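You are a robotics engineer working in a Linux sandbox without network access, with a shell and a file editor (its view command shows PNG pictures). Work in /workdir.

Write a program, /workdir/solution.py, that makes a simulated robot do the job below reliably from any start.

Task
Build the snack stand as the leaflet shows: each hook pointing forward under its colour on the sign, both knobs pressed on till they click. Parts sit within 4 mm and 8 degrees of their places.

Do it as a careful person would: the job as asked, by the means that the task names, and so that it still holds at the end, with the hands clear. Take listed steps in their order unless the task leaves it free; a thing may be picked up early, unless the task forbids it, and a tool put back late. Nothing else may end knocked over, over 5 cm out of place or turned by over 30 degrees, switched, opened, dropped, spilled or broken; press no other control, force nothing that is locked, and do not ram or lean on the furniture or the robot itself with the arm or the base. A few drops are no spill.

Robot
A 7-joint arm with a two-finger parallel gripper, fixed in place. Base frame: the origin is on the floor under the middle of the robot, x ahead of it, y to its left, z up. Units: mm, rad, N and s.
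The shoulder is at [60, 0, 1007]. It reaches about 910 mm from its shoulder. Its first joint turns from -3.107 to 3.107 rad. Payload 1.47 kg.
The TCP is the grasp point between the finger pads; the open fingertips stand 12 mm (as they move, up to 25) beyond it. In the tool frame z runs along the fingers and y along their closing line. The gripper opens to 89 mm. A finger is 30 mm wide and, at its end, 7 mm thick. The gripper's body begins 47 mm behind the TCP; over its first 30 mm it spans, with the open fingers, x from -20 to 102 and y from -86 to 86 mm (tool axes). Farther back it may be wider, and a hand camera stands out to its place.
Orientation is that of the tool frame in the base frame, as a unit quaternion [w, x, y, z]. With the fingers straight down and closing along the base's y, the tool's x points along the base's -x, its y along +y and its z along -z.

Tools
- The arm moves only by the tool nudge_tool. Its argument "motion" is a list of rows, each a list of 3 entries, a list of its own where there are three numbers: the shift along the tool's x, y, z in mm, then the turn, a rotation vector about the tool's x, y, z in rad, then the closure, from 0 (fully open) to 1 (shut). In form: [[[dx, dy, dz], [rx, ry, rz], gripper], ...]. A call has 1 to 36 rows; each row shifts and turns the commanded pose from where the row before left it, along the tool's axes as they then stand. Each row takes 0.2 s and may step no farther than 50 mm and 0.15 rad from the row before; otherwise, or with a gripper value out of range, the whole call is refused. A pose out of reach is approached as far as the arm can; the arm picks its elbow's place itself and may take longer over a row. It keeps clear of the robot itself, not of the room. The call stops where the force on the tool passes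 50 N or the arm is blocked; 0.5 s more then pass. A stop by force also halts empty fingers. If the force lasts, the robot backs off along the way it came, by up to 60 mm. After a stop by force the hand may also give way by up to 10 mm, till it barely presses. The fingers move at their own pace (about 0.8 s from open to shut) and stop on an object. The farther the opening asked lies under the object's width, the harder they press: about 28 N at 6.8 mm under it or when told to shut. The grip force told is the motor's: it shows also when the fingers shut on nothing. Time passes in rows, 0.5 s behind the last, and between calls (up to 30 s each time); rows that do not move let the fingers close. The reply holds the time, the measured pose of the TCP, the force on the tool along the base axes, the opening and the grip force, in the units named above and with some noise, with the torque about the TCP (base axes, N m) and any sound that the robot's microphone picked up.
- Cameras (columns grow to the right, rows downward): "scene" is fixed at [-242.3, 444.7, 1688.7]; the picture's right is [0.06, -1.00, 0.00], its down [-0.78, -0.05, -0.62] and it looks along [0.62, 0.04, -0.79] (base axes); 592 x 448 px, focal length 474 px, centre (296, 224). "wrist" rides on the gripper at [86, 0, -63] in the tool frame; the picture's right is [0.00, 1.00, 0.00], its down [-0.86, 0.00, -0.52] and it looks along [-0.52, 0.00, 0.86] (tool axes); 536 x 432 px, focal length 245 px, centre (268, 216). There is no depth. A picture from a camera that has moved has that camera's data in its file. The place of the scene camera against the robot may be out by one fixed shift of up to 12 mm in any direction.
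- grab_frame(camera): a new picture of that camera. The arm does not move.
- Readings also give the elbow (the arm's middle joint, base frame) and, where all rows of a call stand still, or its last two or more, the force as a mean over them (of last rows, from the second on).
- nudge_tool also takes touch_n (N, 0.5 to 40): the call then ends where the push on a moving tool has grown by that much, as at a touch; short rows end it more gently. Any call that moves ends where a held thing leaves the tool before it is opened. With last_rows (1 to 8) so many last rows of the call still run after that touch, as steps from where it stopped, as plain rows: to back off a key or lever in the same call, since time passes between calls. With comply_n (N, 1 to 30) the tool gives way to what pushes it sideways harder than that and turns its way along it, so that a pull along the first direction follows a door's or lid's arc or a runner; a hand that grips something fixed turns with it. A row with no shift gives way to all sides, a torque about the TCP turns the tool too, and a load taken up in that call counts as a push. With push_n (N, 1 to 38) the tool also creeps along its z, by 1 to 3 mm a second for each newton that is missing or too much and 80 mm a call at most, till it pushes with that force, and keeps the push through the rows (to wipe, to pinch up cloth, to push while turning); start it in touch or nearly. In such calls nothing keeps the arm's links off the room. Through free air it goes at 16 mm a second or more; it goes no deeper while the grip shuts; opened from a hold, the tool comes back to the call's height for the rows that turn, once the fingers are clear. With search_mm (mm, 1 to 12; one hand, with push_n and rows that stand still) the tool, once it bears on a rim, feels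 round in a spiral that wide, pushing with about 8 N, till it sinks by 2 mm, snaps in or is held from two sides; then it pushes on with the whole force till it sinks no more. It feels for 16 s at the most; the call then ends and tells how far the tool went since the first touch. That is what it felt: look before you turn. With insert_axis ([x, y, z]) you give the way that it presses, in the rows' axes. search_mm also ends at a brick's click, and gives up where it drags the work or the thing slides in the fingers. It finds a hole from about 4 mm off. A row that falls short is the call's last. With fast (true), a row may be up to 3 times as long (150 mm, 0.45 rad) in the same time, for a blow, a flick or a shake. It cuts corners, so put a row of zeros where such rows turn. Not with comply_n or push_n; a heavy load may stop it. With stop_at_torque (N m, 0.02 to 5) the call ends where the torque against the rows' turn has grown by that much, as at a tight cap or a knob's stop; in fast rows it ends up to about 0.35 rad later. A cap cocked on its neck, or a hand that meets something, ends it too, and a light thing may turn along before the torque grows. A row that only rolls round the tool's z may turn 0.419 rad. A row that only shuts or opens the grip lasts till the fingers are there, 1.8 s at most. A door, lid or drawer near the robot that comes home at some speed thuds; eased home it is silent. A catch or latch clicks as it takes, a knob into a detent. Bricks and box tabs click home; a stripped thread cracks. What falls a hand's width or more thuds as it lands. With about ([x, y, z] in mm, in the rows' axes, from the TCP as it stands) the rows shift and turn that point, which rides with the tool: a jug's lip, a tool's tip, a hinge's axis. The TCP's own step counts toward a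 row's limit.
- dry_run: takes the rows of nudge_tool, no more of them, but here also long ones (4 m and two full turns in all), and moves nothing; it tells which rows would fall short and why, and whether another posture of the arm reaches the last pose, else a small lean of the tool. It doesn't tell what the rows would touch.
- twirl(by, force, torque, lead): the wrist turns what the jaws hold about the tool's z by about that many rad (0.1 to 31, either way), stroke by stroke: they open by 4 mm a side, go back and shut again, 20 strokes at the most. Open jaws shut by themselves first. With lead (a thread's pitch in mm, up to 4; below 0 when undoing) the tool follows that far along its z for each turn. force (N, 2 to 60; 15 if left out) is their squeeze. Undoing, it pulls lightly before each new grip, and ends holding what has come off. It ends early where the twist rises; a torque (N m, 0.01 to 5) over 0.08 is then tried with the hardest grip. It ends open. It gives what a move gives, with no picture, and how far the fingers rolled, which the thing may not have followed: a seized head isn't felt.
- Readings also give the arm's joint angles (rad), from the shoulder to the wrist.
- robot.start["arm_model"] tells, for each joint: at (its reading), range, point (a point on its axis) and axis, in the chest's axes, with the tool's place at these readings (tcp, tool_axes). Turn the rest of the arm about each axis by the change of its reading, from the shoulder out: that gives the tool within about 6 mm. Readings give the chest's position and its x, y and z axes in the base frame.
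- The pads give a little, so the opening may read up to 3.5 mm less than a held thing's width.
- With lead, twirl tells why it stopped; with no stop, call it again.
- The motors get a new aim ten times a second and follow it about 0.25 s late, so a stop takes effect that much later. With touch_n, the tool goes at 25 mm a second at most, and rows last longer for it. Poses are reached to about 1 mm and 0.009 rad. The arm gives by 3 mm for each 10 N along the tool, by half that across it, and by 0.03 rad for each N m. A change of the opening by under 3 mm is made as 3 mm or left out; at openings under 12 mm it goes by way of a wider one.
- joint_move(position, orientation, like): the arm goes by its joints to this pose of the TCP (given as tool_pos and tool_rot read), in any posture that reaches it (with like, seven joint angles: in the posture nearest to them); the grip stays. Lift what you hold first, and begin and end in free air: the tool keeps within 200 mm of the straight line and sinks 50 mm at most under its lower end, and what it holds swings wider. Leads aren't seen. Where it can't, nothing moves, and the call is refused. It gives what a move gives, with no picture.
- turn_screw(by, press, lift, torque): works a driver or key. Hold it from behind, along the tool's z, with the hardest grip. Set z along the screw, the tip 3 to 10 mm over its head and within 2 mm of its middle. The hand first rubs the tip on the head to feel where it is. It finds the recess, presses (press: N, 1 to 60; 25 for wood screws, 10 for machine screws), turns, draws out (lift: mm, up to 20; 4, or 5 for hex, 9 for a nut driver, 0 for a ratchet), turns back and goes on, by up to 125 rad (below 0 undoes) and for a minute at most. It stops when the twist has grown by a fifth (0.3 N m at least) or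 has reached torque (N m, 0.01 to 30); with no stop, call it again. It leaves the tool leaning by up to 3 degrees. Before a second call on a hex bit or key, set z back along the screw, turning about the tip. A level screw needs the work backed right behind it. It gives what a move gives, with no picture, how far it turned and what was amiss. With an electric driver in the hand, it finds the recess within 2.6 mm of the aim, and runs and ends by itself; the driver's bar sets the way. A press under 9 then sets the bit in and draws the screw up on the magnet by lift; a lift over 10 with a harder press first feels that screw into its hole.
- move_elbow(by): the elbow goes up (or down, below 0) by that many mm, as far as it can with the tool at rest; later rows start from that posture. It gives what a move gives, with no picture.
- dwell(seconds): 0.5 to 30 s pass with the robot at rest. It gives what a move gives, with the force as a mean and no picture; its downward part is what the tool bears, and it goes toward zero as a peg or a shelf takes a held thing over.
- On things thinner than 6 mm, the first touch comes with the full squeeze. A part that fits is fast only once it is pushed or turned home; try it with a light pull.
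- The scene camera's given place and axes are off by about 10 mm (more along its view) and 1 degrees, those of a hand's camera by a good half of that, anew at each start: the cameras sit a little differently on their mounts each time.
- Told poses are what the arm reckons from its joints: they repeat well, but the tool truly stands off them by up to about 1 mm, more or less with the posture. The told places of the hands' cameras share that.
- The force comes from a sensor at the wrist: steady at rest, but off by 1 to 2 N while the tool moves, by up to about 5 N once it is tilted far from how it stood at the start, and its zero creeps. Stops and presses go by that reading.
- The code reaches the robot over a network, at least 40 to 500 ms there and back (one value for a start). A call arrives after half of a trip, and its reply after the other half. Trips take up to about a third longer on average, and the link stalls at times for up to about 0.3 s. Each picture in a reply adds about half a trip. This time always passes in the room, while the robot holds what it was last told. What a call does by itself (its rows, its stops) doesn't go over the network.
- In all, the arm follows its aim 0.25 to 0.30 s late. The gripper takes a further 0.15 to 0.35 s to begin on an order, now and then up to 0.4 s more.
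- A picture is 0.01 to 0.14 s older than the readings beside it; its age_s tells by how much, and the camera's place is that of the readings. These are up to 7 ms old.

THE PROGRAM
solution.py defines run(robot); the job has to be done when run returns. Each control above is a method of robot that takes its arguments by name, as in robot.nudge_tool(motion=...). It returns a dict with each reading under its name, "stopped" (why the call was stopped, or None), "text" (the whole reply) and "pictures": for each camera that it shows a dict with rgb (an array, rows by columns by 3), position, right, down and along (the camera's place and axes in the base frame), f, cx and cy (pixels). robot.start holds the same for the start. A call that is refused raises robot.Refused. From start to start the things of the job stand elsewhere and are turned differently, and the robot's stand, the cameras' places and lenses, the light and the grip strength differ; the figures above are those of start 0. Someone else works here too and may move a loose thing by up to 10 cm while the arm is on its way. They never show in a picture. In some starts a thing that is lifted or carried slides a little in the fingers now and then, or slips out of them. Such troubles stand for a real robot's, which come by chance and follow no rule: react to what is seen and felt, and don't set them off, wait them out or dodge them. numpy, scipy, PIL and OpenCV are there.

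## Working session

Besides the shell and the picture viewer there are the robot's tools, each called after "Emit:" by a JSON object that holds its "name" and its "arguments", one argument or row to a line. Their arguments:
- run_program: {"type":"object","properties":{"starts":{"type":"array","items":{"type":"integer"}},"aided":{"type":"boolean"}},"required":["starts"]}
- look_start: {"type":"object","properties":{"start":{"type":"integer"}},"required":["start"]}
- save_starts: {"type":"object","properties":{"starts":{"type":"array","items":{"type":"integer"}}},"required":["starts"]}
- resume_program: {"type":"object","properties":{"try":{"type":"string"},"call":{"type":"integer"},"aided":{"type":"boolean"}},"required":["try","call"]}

Start 0 reads:
time_s: 0.0
tool_pos: [463.1, 0.0, 1012.3]
tool_rot: [0.0, 0.0, 1.0, 0.0]
ft_force: [0.0, 0.0, 0.0]
moment: [0.0, 0.0, 0.0]
opening: 88.7
finger_force: 0.1
joint angles: [1.121, -0.473, -0.948, 2.154, -0.394, 1.3, -2.8]
elbow: [52.1, -114.1, 1281.8]
chest position: [0.1, -0.1, 1007.1]
chest axes: [[1.0, 0.0002, 0.0], [-0.0002, 1.0, 0.0], [0.0, 0.0, 1.0]]
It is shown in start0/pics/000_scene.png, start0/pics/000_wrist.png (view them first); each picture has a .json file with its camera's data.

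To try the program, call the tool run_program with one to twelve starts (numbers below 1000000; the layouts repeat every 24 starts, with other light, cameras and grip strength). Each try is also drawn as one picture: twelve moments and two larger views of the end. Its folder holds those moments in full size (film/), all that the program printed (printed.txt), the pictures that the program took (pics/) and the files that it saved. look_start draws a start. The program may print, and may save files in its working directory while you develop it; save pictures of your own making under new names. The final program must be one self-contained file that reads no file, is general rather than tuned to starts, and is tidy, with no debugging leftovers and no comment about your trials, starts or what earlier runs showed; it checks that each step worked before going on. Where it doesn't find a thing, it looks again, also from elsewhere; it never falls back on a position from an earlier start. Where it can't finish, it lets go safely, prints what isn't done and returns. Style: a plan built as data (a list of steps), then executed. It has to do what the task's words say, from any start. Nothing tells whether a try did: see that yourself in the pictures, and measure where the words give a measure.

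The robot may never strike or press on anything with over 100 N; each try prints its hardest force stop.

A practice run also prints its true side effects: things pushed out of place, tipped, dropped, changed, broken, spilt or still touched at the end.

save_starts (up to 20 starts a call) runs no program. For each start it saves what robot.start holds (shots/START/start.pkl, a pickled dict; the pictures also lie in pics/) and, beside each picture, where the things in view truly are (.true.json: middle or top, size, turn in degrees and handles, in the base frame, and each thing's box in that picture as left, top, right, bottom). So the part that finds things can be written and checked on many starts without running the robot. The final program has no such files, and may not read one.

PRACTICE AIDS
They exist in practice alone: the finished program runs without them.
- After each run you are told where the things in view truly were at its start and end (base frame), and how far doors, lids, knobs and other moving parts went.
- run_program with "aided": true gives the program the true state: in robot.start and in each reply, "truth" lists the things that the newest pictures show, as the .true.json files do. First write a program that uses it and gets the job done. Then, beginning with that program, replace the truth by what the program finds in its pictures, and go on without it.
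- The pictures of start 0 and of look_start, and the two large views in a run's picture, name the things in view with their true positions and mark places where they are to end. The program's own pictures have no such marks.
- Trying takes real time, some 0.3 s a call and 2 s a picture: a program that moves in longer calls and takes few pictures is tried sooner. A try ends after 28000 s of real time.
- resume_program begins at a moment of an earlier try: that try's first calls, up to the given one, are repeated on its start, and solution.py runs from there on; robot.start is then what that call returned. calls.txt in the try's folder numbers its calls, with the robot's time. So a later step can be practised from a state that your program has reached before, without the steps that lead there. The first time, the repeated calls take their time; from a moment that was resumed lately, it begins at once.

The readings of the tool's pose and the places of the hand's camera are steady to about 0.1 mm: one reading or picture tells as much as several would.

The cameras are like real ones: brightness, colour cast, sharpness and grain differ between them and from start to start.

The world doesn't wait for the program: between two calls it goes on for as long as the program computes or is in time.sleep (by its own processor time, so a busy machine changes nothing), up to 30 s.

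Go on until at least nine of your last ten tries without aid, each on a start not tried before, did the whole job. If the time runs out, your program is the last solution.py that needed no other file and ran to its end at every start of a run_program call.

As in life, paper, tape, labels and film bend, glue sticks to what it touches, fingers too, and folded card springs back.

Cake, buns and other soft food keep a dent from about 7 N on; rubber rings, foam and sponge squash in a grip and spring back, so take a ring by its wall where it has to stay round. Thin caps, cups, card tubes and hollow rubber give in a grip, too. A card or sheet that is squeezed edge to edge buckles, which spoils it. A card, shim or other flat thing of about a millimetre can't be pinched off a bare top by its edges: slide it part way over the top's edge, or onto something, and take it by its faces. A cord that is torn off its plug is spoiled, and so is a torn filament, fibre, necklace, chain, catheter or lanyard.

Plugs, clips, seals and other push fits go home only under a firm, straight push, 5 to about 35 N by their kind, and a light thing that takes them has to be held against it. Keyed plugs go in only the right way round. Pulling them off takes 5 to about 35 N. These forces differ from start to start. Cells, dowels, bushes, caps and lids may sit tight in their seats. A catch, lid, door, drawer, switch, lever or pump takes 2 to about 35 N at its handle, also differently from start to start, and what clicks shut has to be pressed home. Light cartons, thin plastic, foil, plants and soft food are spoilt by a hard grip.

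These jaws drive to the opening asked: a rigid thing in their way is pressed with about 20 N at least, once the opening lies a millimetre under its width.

```bash
cd /workdir; ls -laR . | head -50; cat start0/pics/*.json
```

```text
.:
total 16
drwxr-xr-x  4 agent agent 4096 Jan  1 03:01 .
drwxr-xr-x 22 root  root  4096 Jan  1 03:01 ..
drwxr-xr-x  2 agent agent 4096 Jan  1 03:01 pics
drwxr-xr-x  3 agent agent 4096 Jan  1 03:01 start0

./pics:
total 8
drwxr-xr-x 2 agent agent 4096 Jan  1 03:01 .
drwxr-xr-x 4 agent agent 4096 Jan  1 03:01 ..

./start0:
total 12
drwxr-xr-x 3 agent agent 4096 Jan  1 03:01 .
drwxr-xr-x 4 agent agent 4096 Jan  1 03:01 ..
drwxr-xr-x 2 agent agent 4096 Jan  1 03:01 pics

./start0/pics:
total 744
drwxr-xr-x 2 agent agent   4096 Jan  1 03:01 .
drwxr-xr-x 3 agent agent   4096 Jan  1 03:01 ..
-rw-r--r-- 1 agent agent    196 Jan  1  1970 000_scene.json
-rw-r--r-- 1 agent agent 379571 Jan  1  1970 000_scene.png
-rw-r--r-- 1 agent agent    193 Jan  1  1970 000_wrist.json
-rw-r--r-- 1 agent agent 363411 Jan  1  1970 000_wrist.png
{"position": [-242.3, 444.7, 1688.7], "right": [0.0618, -0.9981, 0.0], "down": [-0.7845, -0.0486, -0.6183], "along": [0.6171, 0.0382, -0.786], "f": 474.5, "cx": 296.0, "cy": 224.0, "age_s": 0.023}{"position": [375.7, -0.7, 1074.7], "right": [0.003, 1.0, -0.0015], "down": [0.8551, -0.0019, 0.5186], "along": [0.5186, -0.0029, -0.8551], "f": 244.9, "cx": 268.0, "cy": 216.0, "age_s": 0.035}
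```

View /workdir/start0/pics/000_scene.png

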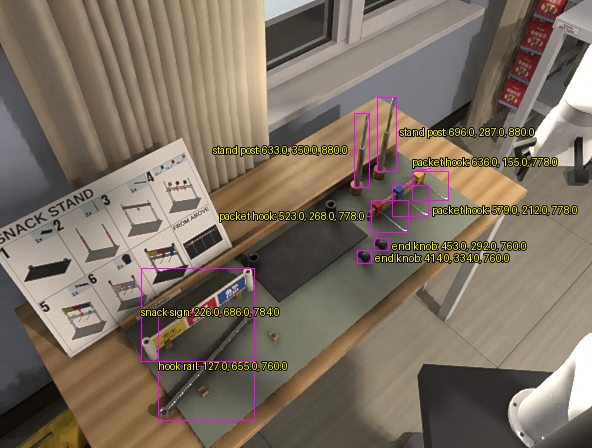

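View /workdir/start0/pics/000_wrist.png

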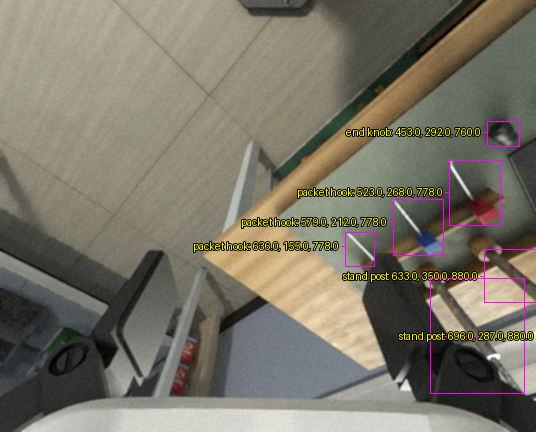

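Emit:
{"name": "save_starts", "arguments": {
  "starts": [0,1,2,3,4,5,6,7,8,9,10,11]
}}

```text
shots/0: start.pkl, pics/000_scene.true.json, pics/000_wrist.true.json
shots/1: start.pkl, pics/000_scene.true.json, pics/000_wrist.true.json
shots/2: start.pkl, pics/000_scene.true.json, pics/000_wrist.true.json
shots/3: start.pkl, pics/000_scene.true.json, pics/000_wrist.true.json
shots/4: start.pkl, pics/000_scene.true.json, pics/000_wrist.true.json
shots/5: start.pkl, pics/000_scene.true.json, pics/000_wrist.true.json
shots/6: start.pkl, pics/000_scene.true.json, pics/000_wrist.true.json
shots/7: start.pkl, pics/000_scene.true.json, pics/000_wrist.true.json
shots/8: start.pkl, pics/000_scene.true.json, pics/000_wrist.true.json
shots/9: start.pkl, pics/000_scene.true.json, pics/000_wrist.true.json
shots/10: start.pkl, pics/000_scene.true.json, pics/000_wrist.true.json
shots/11: start.pkl, pics/000_scene.true.json, pics/000_wrist.true.json
```

```bash
cd /workdir; nproc; free -g; python3 -c "
import sys,cv2,scipy,numpy,PIL;print(sys.version,cv2.__version__,scipy.__version__,numpy.__version__)"; pip list 2>/dev/null
```

```text
2
               total        used        free      shared  buff/cache   available
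Mem:               3           0           3           0           0           3
Swap:              0           0           0
3.13.15 (main, Aug  5 2026, 12:25:43) [GCC 15.3.0] 4.12.0 1.16.1 2.3.5
```

```bash
cd /workdir; ls shots/0 shots/0/pics; cat shots/0/pics/000_scene.true.json; echo; cat shots/0/pics/000_wrist.true.json; python3 -c "
import pickle
s=pickle.load(open('shots/0/start.pkl','rb'))
for k,v in s.items():
    if k=='pictures':
        for c,p in v.items(): print(c,{a:(b if a!='rgb' else b.shape) for a,b in p.items()})
    else: print(k,':',v)
"
```

```text
shots/0:
pics
start.pkl

shots/0/pics:
000_scene.json
000_scene.png
000_scene.true.json
000_wrist.json
000_wrist.png
000_wrist.true.json
{"time_s": 0.0, "things": [{"name": "stand post", "centre": [633.0, 350.0, 880.0], "size": [16.0, 16.0, 263.0], "yaw": -45.0, "tilt": 0, "foot_top_z": [749.0, 1012.0], "box": [354, 113, 369, 187]}, {"name": "stand post", "centre": [696.0, 287.0, 880.0], "size": [16.0, 16.0, 263.0], "yaw": -45.0, "tilt": 0, "foot_top_z": [749.0, 1012.0], "box": [377, 97, 396, 171]}, {"name": "packet hook", "centre": [636.0, 155.0, 778.0], "size": [22.0, 111.0, 31.0], "yaw": -45.0, "tilt": 2, "foot_top_z": [760.0, 795.0], "box": [412, 171, 448, 200]}, {"name": "packet hook", "centre": [523.0, 268.0, 778.0], "size": [22.0, 111.0, 31.0], "yaw": -45.0, "tilt": 2, "foot_top_z": [760.0, 795.0], "box": [371, 200, 408, 232]}, {"name": "packet hook", "centre": [579.0, 212.0, 778.0], "size": [22.0, 111.0, 31.0], "yaw": -45.0, "tilt": 2, "foot_top_z": [760.0, 795.0], "box": [392, 185, 428, 216]}, {"name": "hook rail", "centre": [127.0, 655.0, 760.0], "size": [268.0, 17.0, 22.0], "yaw": 147.0, "tilt": 0, "foot_top_z": [749.0, 771.0], "box": [158, 312, 254, 420]}, {"name": "snack sign", "centre": [226.0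, 686.0, 784.0], "size": [268.0, 17.0, 70.0], "yaw": -45.0, "tilt": 0, "foot_top_z": [749.0, 819.0], "box": [141, 268, 254, 361]}, {"name": "end knob", "centre": [414.0, 334.0, 760.0], "size": [23.0, 23.0, 28.0], "yaw": 53.0, "tilt": 90, "foot_top_z": [749.0, 772.0], "box": [357, 250, 371, 263]}, {"name": "end knob", "centre": [453.0, 292.0, 760.0], "size": [23.0, 23.0, 28.0], "yaw": 58.0, "tilt": 90, "foot_top_z": [749.0, 772.0], "box": [374, 238, 388, 250]}]}
{"time_s": 0.0, "things": [{"name": "stand post", "centre": [633.0, 350.0, 880.0], "size": [16.0, 16.0, 263.0], "yaw": -45.0, "tilt": 0, "foot_top_z": [749.0, 1012.0], "box": [484, 249, 536, 302]}, {"name": "stand post", "centre": [696.0, 287.0, 880.0], "size": [16.0, 16.0, 263.0], "yaw": -45.0, "tilt": 0, "foot_top_z": [749.0, 1012.0], "box": [430, 278, 524, 393]}, {"name": "packet hook", "centre": [636.0, 155.0, 778.0], "size": [22.0, 111.0, 31.0], "yaw": -45.0, "tilt": 2, "foot_top_z": [760.0, 795.0], "box": [345, 232, 374, 266]}, {"name": "packet hook", "centre": [523.0, 268.0, 778.0], "size": [22.0, 111.0, 31.0], "yaw": -45.0, "tilt": 2, "foot_top_z": [760.0, 795.0], "box": [449, 160, 500, 225]}, {"name": "packet hook", "centre": [579.0, 212.0, 778.0], "size": [22.0, 111.0, 31.0], "yaw": -45.0, "tilt": 2, "foot_top_z": [760.0, 795.0], "box": [393, 199, 443, 255]}, {"name": "hook rail", "centre": [127.0, 655.0, 760.0], "size": [268.0, 17.0, 22.0], "yaw": 147.0, "tilt": 0, "foot_top_z": [749.0, 771.0]}, {"name": "snack sign", "centre": [226.0, 686.0, 784.0], "size": [268.0, 17.0, 70.0], "yaw": -45.0, "tilt": 0, "foot_top_z": [749.0, 819.0]}, {"name": "end knob", "centre": [414.0, 334.0, 760.0], "size": [23.0, 23.0, 28.0], "yaw": 53.0, "tilt": 90, "foot_top_z": [749.0, 772.0]}, {"name": "end knob", "centre": [453.0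, 292.0, 760.0], "size": [23.0, 23.0, 28.0], "yaw": 58.0, "tilt": 90, "foot_top_z": [749.0, 772.0], "box": [487, 121, 519, 146]}]}stopped : None
text : time_s: 0.0
tool_pos: [463.1, 0.0, 1012.3]
tool_rot: [0.0, 0.0, 1.0, 0.0]
ft_force: [0.0, 0.0, 0.0]
moment: [0.0, 0.0, 0.0]
opening: 88.7
finger_force: 0.1
joint angles: [1.121, -0.473, -0.948, 2.154, -0.394, 1.3, -2.8]
elbow: [52.1, -114.1, 1281.8]
chest position: [0.1, -0.1, 1007.1]
chest axes: [[1.0, 0.0002, 0.0], [-0.0002, 1.0, 0.0], [0.0, 0.0, 1.0]]
time_s : 0.0
tool_pos : [463.1, 0.0, 1012.3]
tool_rot : [0.0, 0.0, 1.0, 0.0]
ft_force : [0.0, 0.0, 0.0]
moment : [0.0, 0.0, 0.0]
opening : 88.7
finger_force : 0.1
joint angles : [1.121, -0.473, -0.948, 2.154, -0.394, 1.3, -2.8]
elbow : [52.1, -114.1, 1281.8]
chest position : [0.1, -0.1, 1007.1]
chest axes : [[1.0, 0.0002, 0.0], [-0.0002, 1.0, 0.0], [0.0, 0.0, 1.0]]
scene {'position': array([-242.3,  444.7, 1688.7]), 'right': array([ 0.0618, -0.9981,  0.    ]), 'down': array([-0.7845, -0.0486, -0.6183]), 'along': array([ 0.6171,  0.0382, -0.786 ]), 'f': 474.5, 'cx': 296.0, 'cy': 224.0, 'age_s': 0.023, 'rgb': (448, 592, 3)}
wrist {'position': array([ 3.7570e+02, -7.0000e-01,  1.0747e+03]), 'right': array([ 0.003 ,  1.    , -0.0015]), 'down': array([ 0.8551, -0.0019,  0.5186]), 'along': array([ 0.5186, -0.0029, -0.8551]), 'f': 244.9, 'cx': 268.0, 'cy': 216.0, 'age_s': 0.035, 'rgb': (432, 536, 3)}
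arm_model : {'at': [1.12102, -0.47368, -0.94719, 2.15391, -0.39497, 1.29957, -2.79933], 'range': [[-3.05433, 3.05433], [-2.02458, 2.05949], [-3.05433, 3.05433], [-0.05236, 3.15905], [-3.05433, 3.05433], [-1.65806, 3.10669], [-3.05433, 3.05433]], 'point': [[60.0, 0.0, 0.0], [60.0, 0.0, 0.0], [1.9, -120.4, 260.7], [52.1, -114.3, 274.7], [391.1, -25.6, 252.0], [391.1, -25.6, 252.0], [462.8, -0.2, 155.0]], 'axis': [[0.0, 0.0, 1.0], [-0.9006, 0.4347, 0.0], [-0.1983, -0.4108, 0.8899], [-0.2119, 0.9044, 0.3703], [0.908, 0.3223, -0.2676], [-0.3346, 0.9424, -0.0004], [0.0005, -0.0003, -1.0]], 'slides': [False, False, False, False, False, False, False], 'tcp': [462.9, -0.2, 5.2], 'tool_axes': [[-1.0, 0.001, -0.0005], [0.001, 1.0, -0.0003], [0.0005, -0.0003, -1.0]]}
```

```bash
cd /workdir; mkdir -p v; python3 -c "
import pickle,numpy as np,cv2
ims=[]
for i in range(12):
    s=pickle.load(open(f'shots/{i}/start.pkl','rb'))
    ims.append(s['pictures']['scene']['rgb'][:,:,::-1])
    print(i,s['tool_pos'],s['pictures']['scene']['position'],s['pictures']['scene']['f'],s['pictures']['wrist']['f'],ims[-1].shape)
for j in range(2):
    cv2.imwrite(f'v/m{j}.png',np.vstack([np.hstack(ims[j*6+r*3:j*6+r*3+3]) for r in range(2)]))
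cv2.imwrite('v/a.png',cv2.resize(ims[0][120:370,0:250],None,fx=4.5,fy=4.5,interpolation=cv2.INTER_CUBIC))
"
```

```text
0 [463.1, 0.0, 1012.3] [-242.3  444.7 1688.7] 474.5 244.9 (448, 592, 3)
1 [380.7, 93.2, 1098.6] [-265.7  593.5 1627.2] 452.8 244.9 (448, 592, 3)
2 [378.2, 88.6, 1117.4] [ -32.3  389.1 1665.8] 488.8 244.9 (448, 592, 3)
3 [174.7, 310.4, 1031.0] [ 366.2 -255.  1624.4] 528.0 244.9 (448, 592, 3)
4 [250.0, 349.4, 1089.6] [ 600.3 -309.4 1479.9] 505.5 244.9 (448, 592, 3)
5 [401.3, -128.8, 1081.9] [-208.2  637.5 1675. ] 472.0 244.9 (448, 592, 3)
6 [380.3, 93.5, 1103.9] [-396.9  662.3 1415.3] 491.5 244.9 (448, 592, 3)
7 [447.9, 100.4, 1047.7] [-249.6  630.9 1621.3] 432.6 244.9 (448, 592, 3)
8 [385.3, -12.2, 1085.6] [-420.5  621.  1574. ] 542.2 244.9 (448, 592, 3)
9 [429.4, 317.7, 1043.3] [-381.6  735.  1508.8] 481.7 244.9 (448, 592, 3)
10 [204.2, 436.6, 1082.2] [ 566.2 -577.7 1728.5] 615.4 244.9 (448, 592, 3)
11 [373.7, 117.1, 1093.5] [-317.9  536.5 1562. ] 447.6 244.9 (448, 592, 3)
```

View /workdir/v/m0.png

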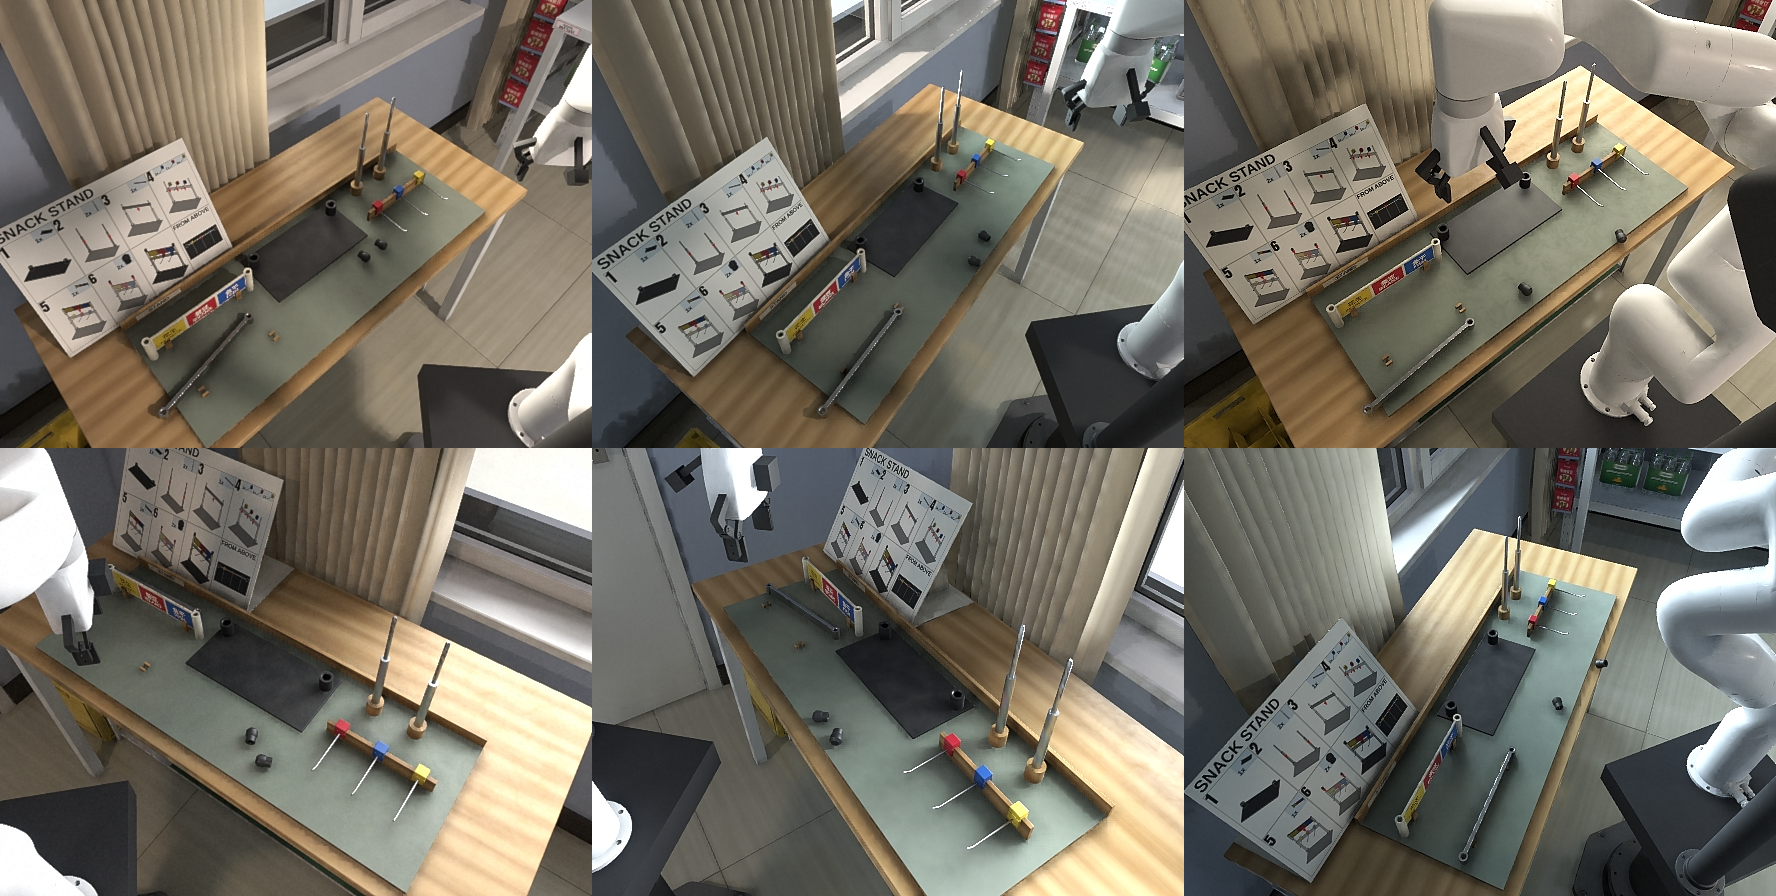

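View /workdir/v/m1.png

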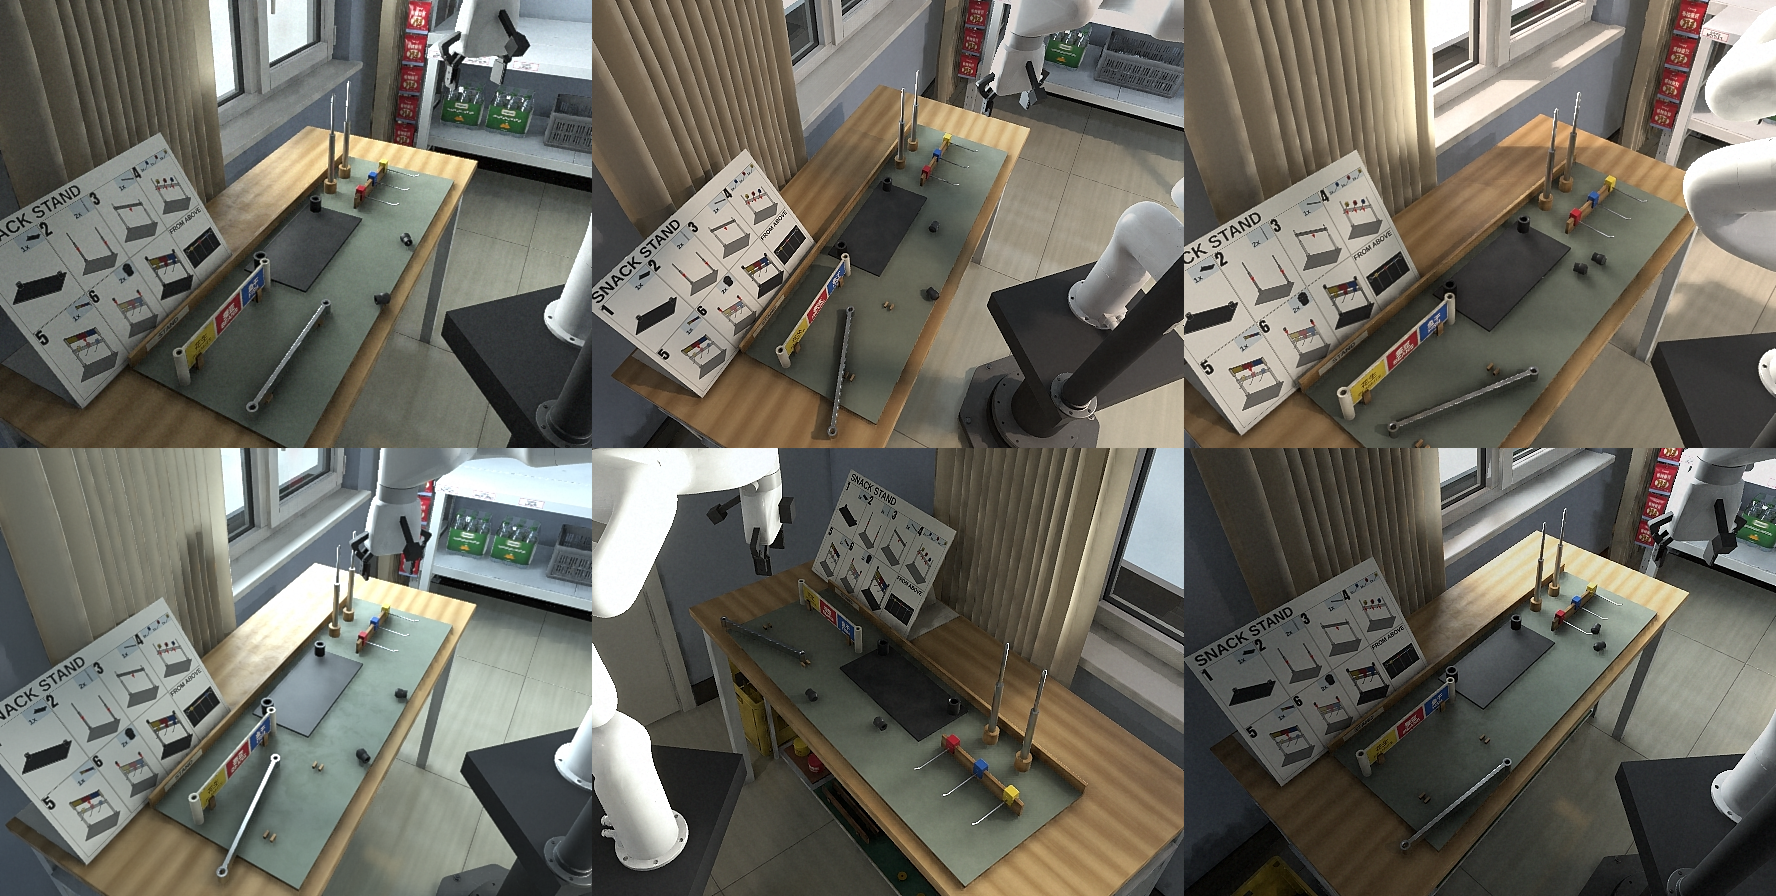

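View /workdir/v/a.png

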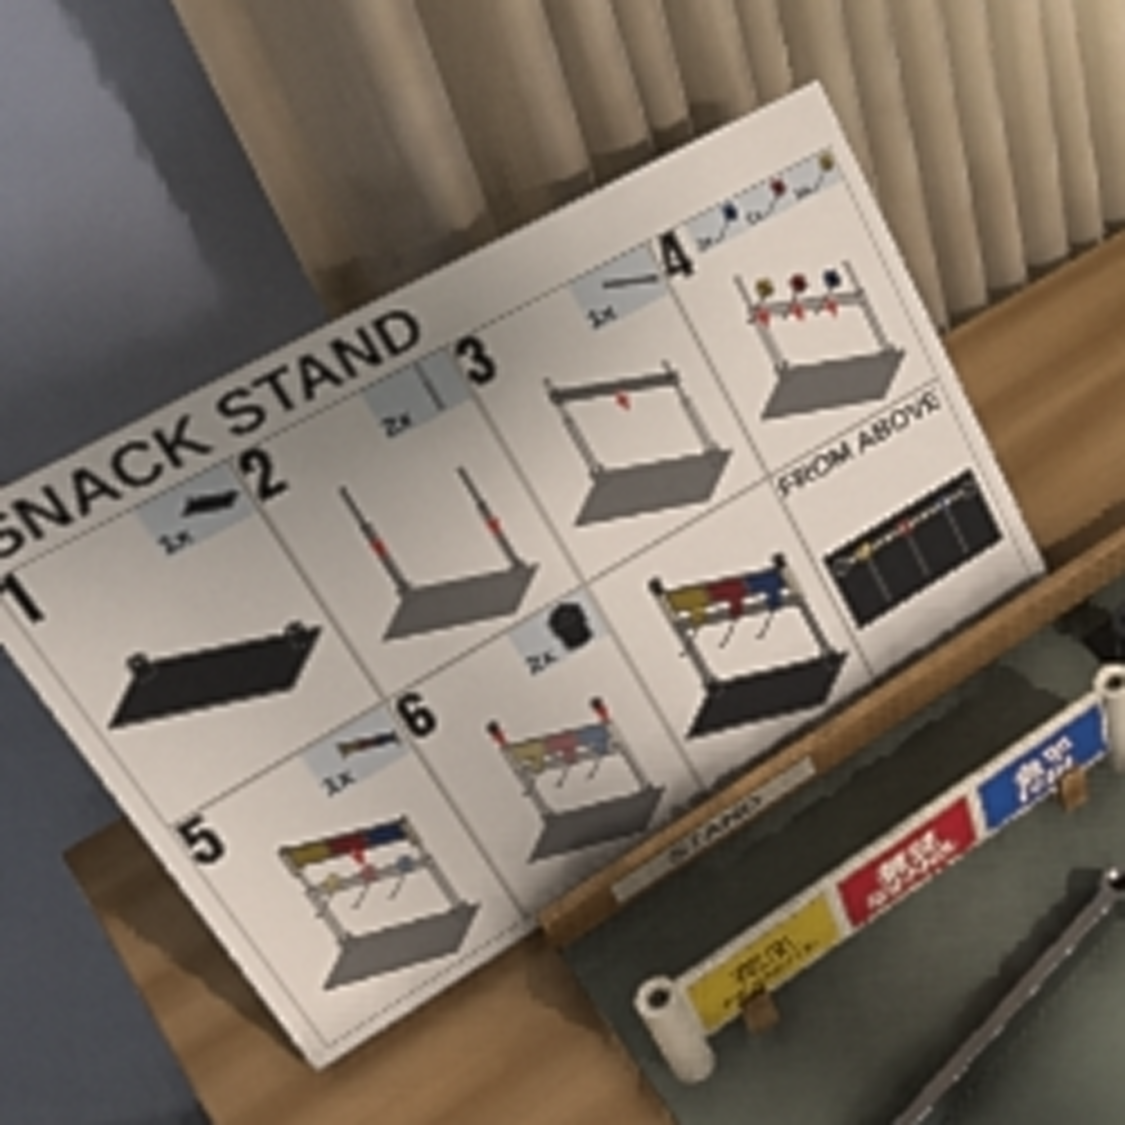

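Emit:
{"name": "save_starts", "arguments": {
  "starts": [12,13,14,15,16,17,18,19,20,21,22,23]
}}

```text
shots/12: start.pkl, pics/000_scene.true.json, pics/000_wrist.true.json
shots/13: start.pkl, pics/000_scene.true.json, pics/000_wrist.true.json
shots/14: start.pkl, pics/000_scene.true.json, pics/000_wrist.true.json
shots/15: start.pkl, pics/000_scene.true.json, pics/000_wrist.true.json
shots/16: start.pkl, pics/000_scene.true.json, pics/000_wrist.true.json
shots/17: start.pkl, pics/000_scene.true.json, pics/000_wrist.true.json
shots/18: start.pkl, pics/000_scene.true.json, pics/000_wrist.true.json
shots/19: start.pkl, pics/000_scene.true.json, pics/000_wrist.true.json
shots/20: start.pkl, pics/000_scene.true.json, pics/000_wrist.true.json
shots/21: start.pkl, pics/000_scene.true.json, pics/000_wrist.true.json
shots/22: start.pkl, pics/000_scene.true.json, pics/000_wrist.true.json
shots/23: start.pkl, pics/000_scene.true.json, pics/000_wrist.true.json
```

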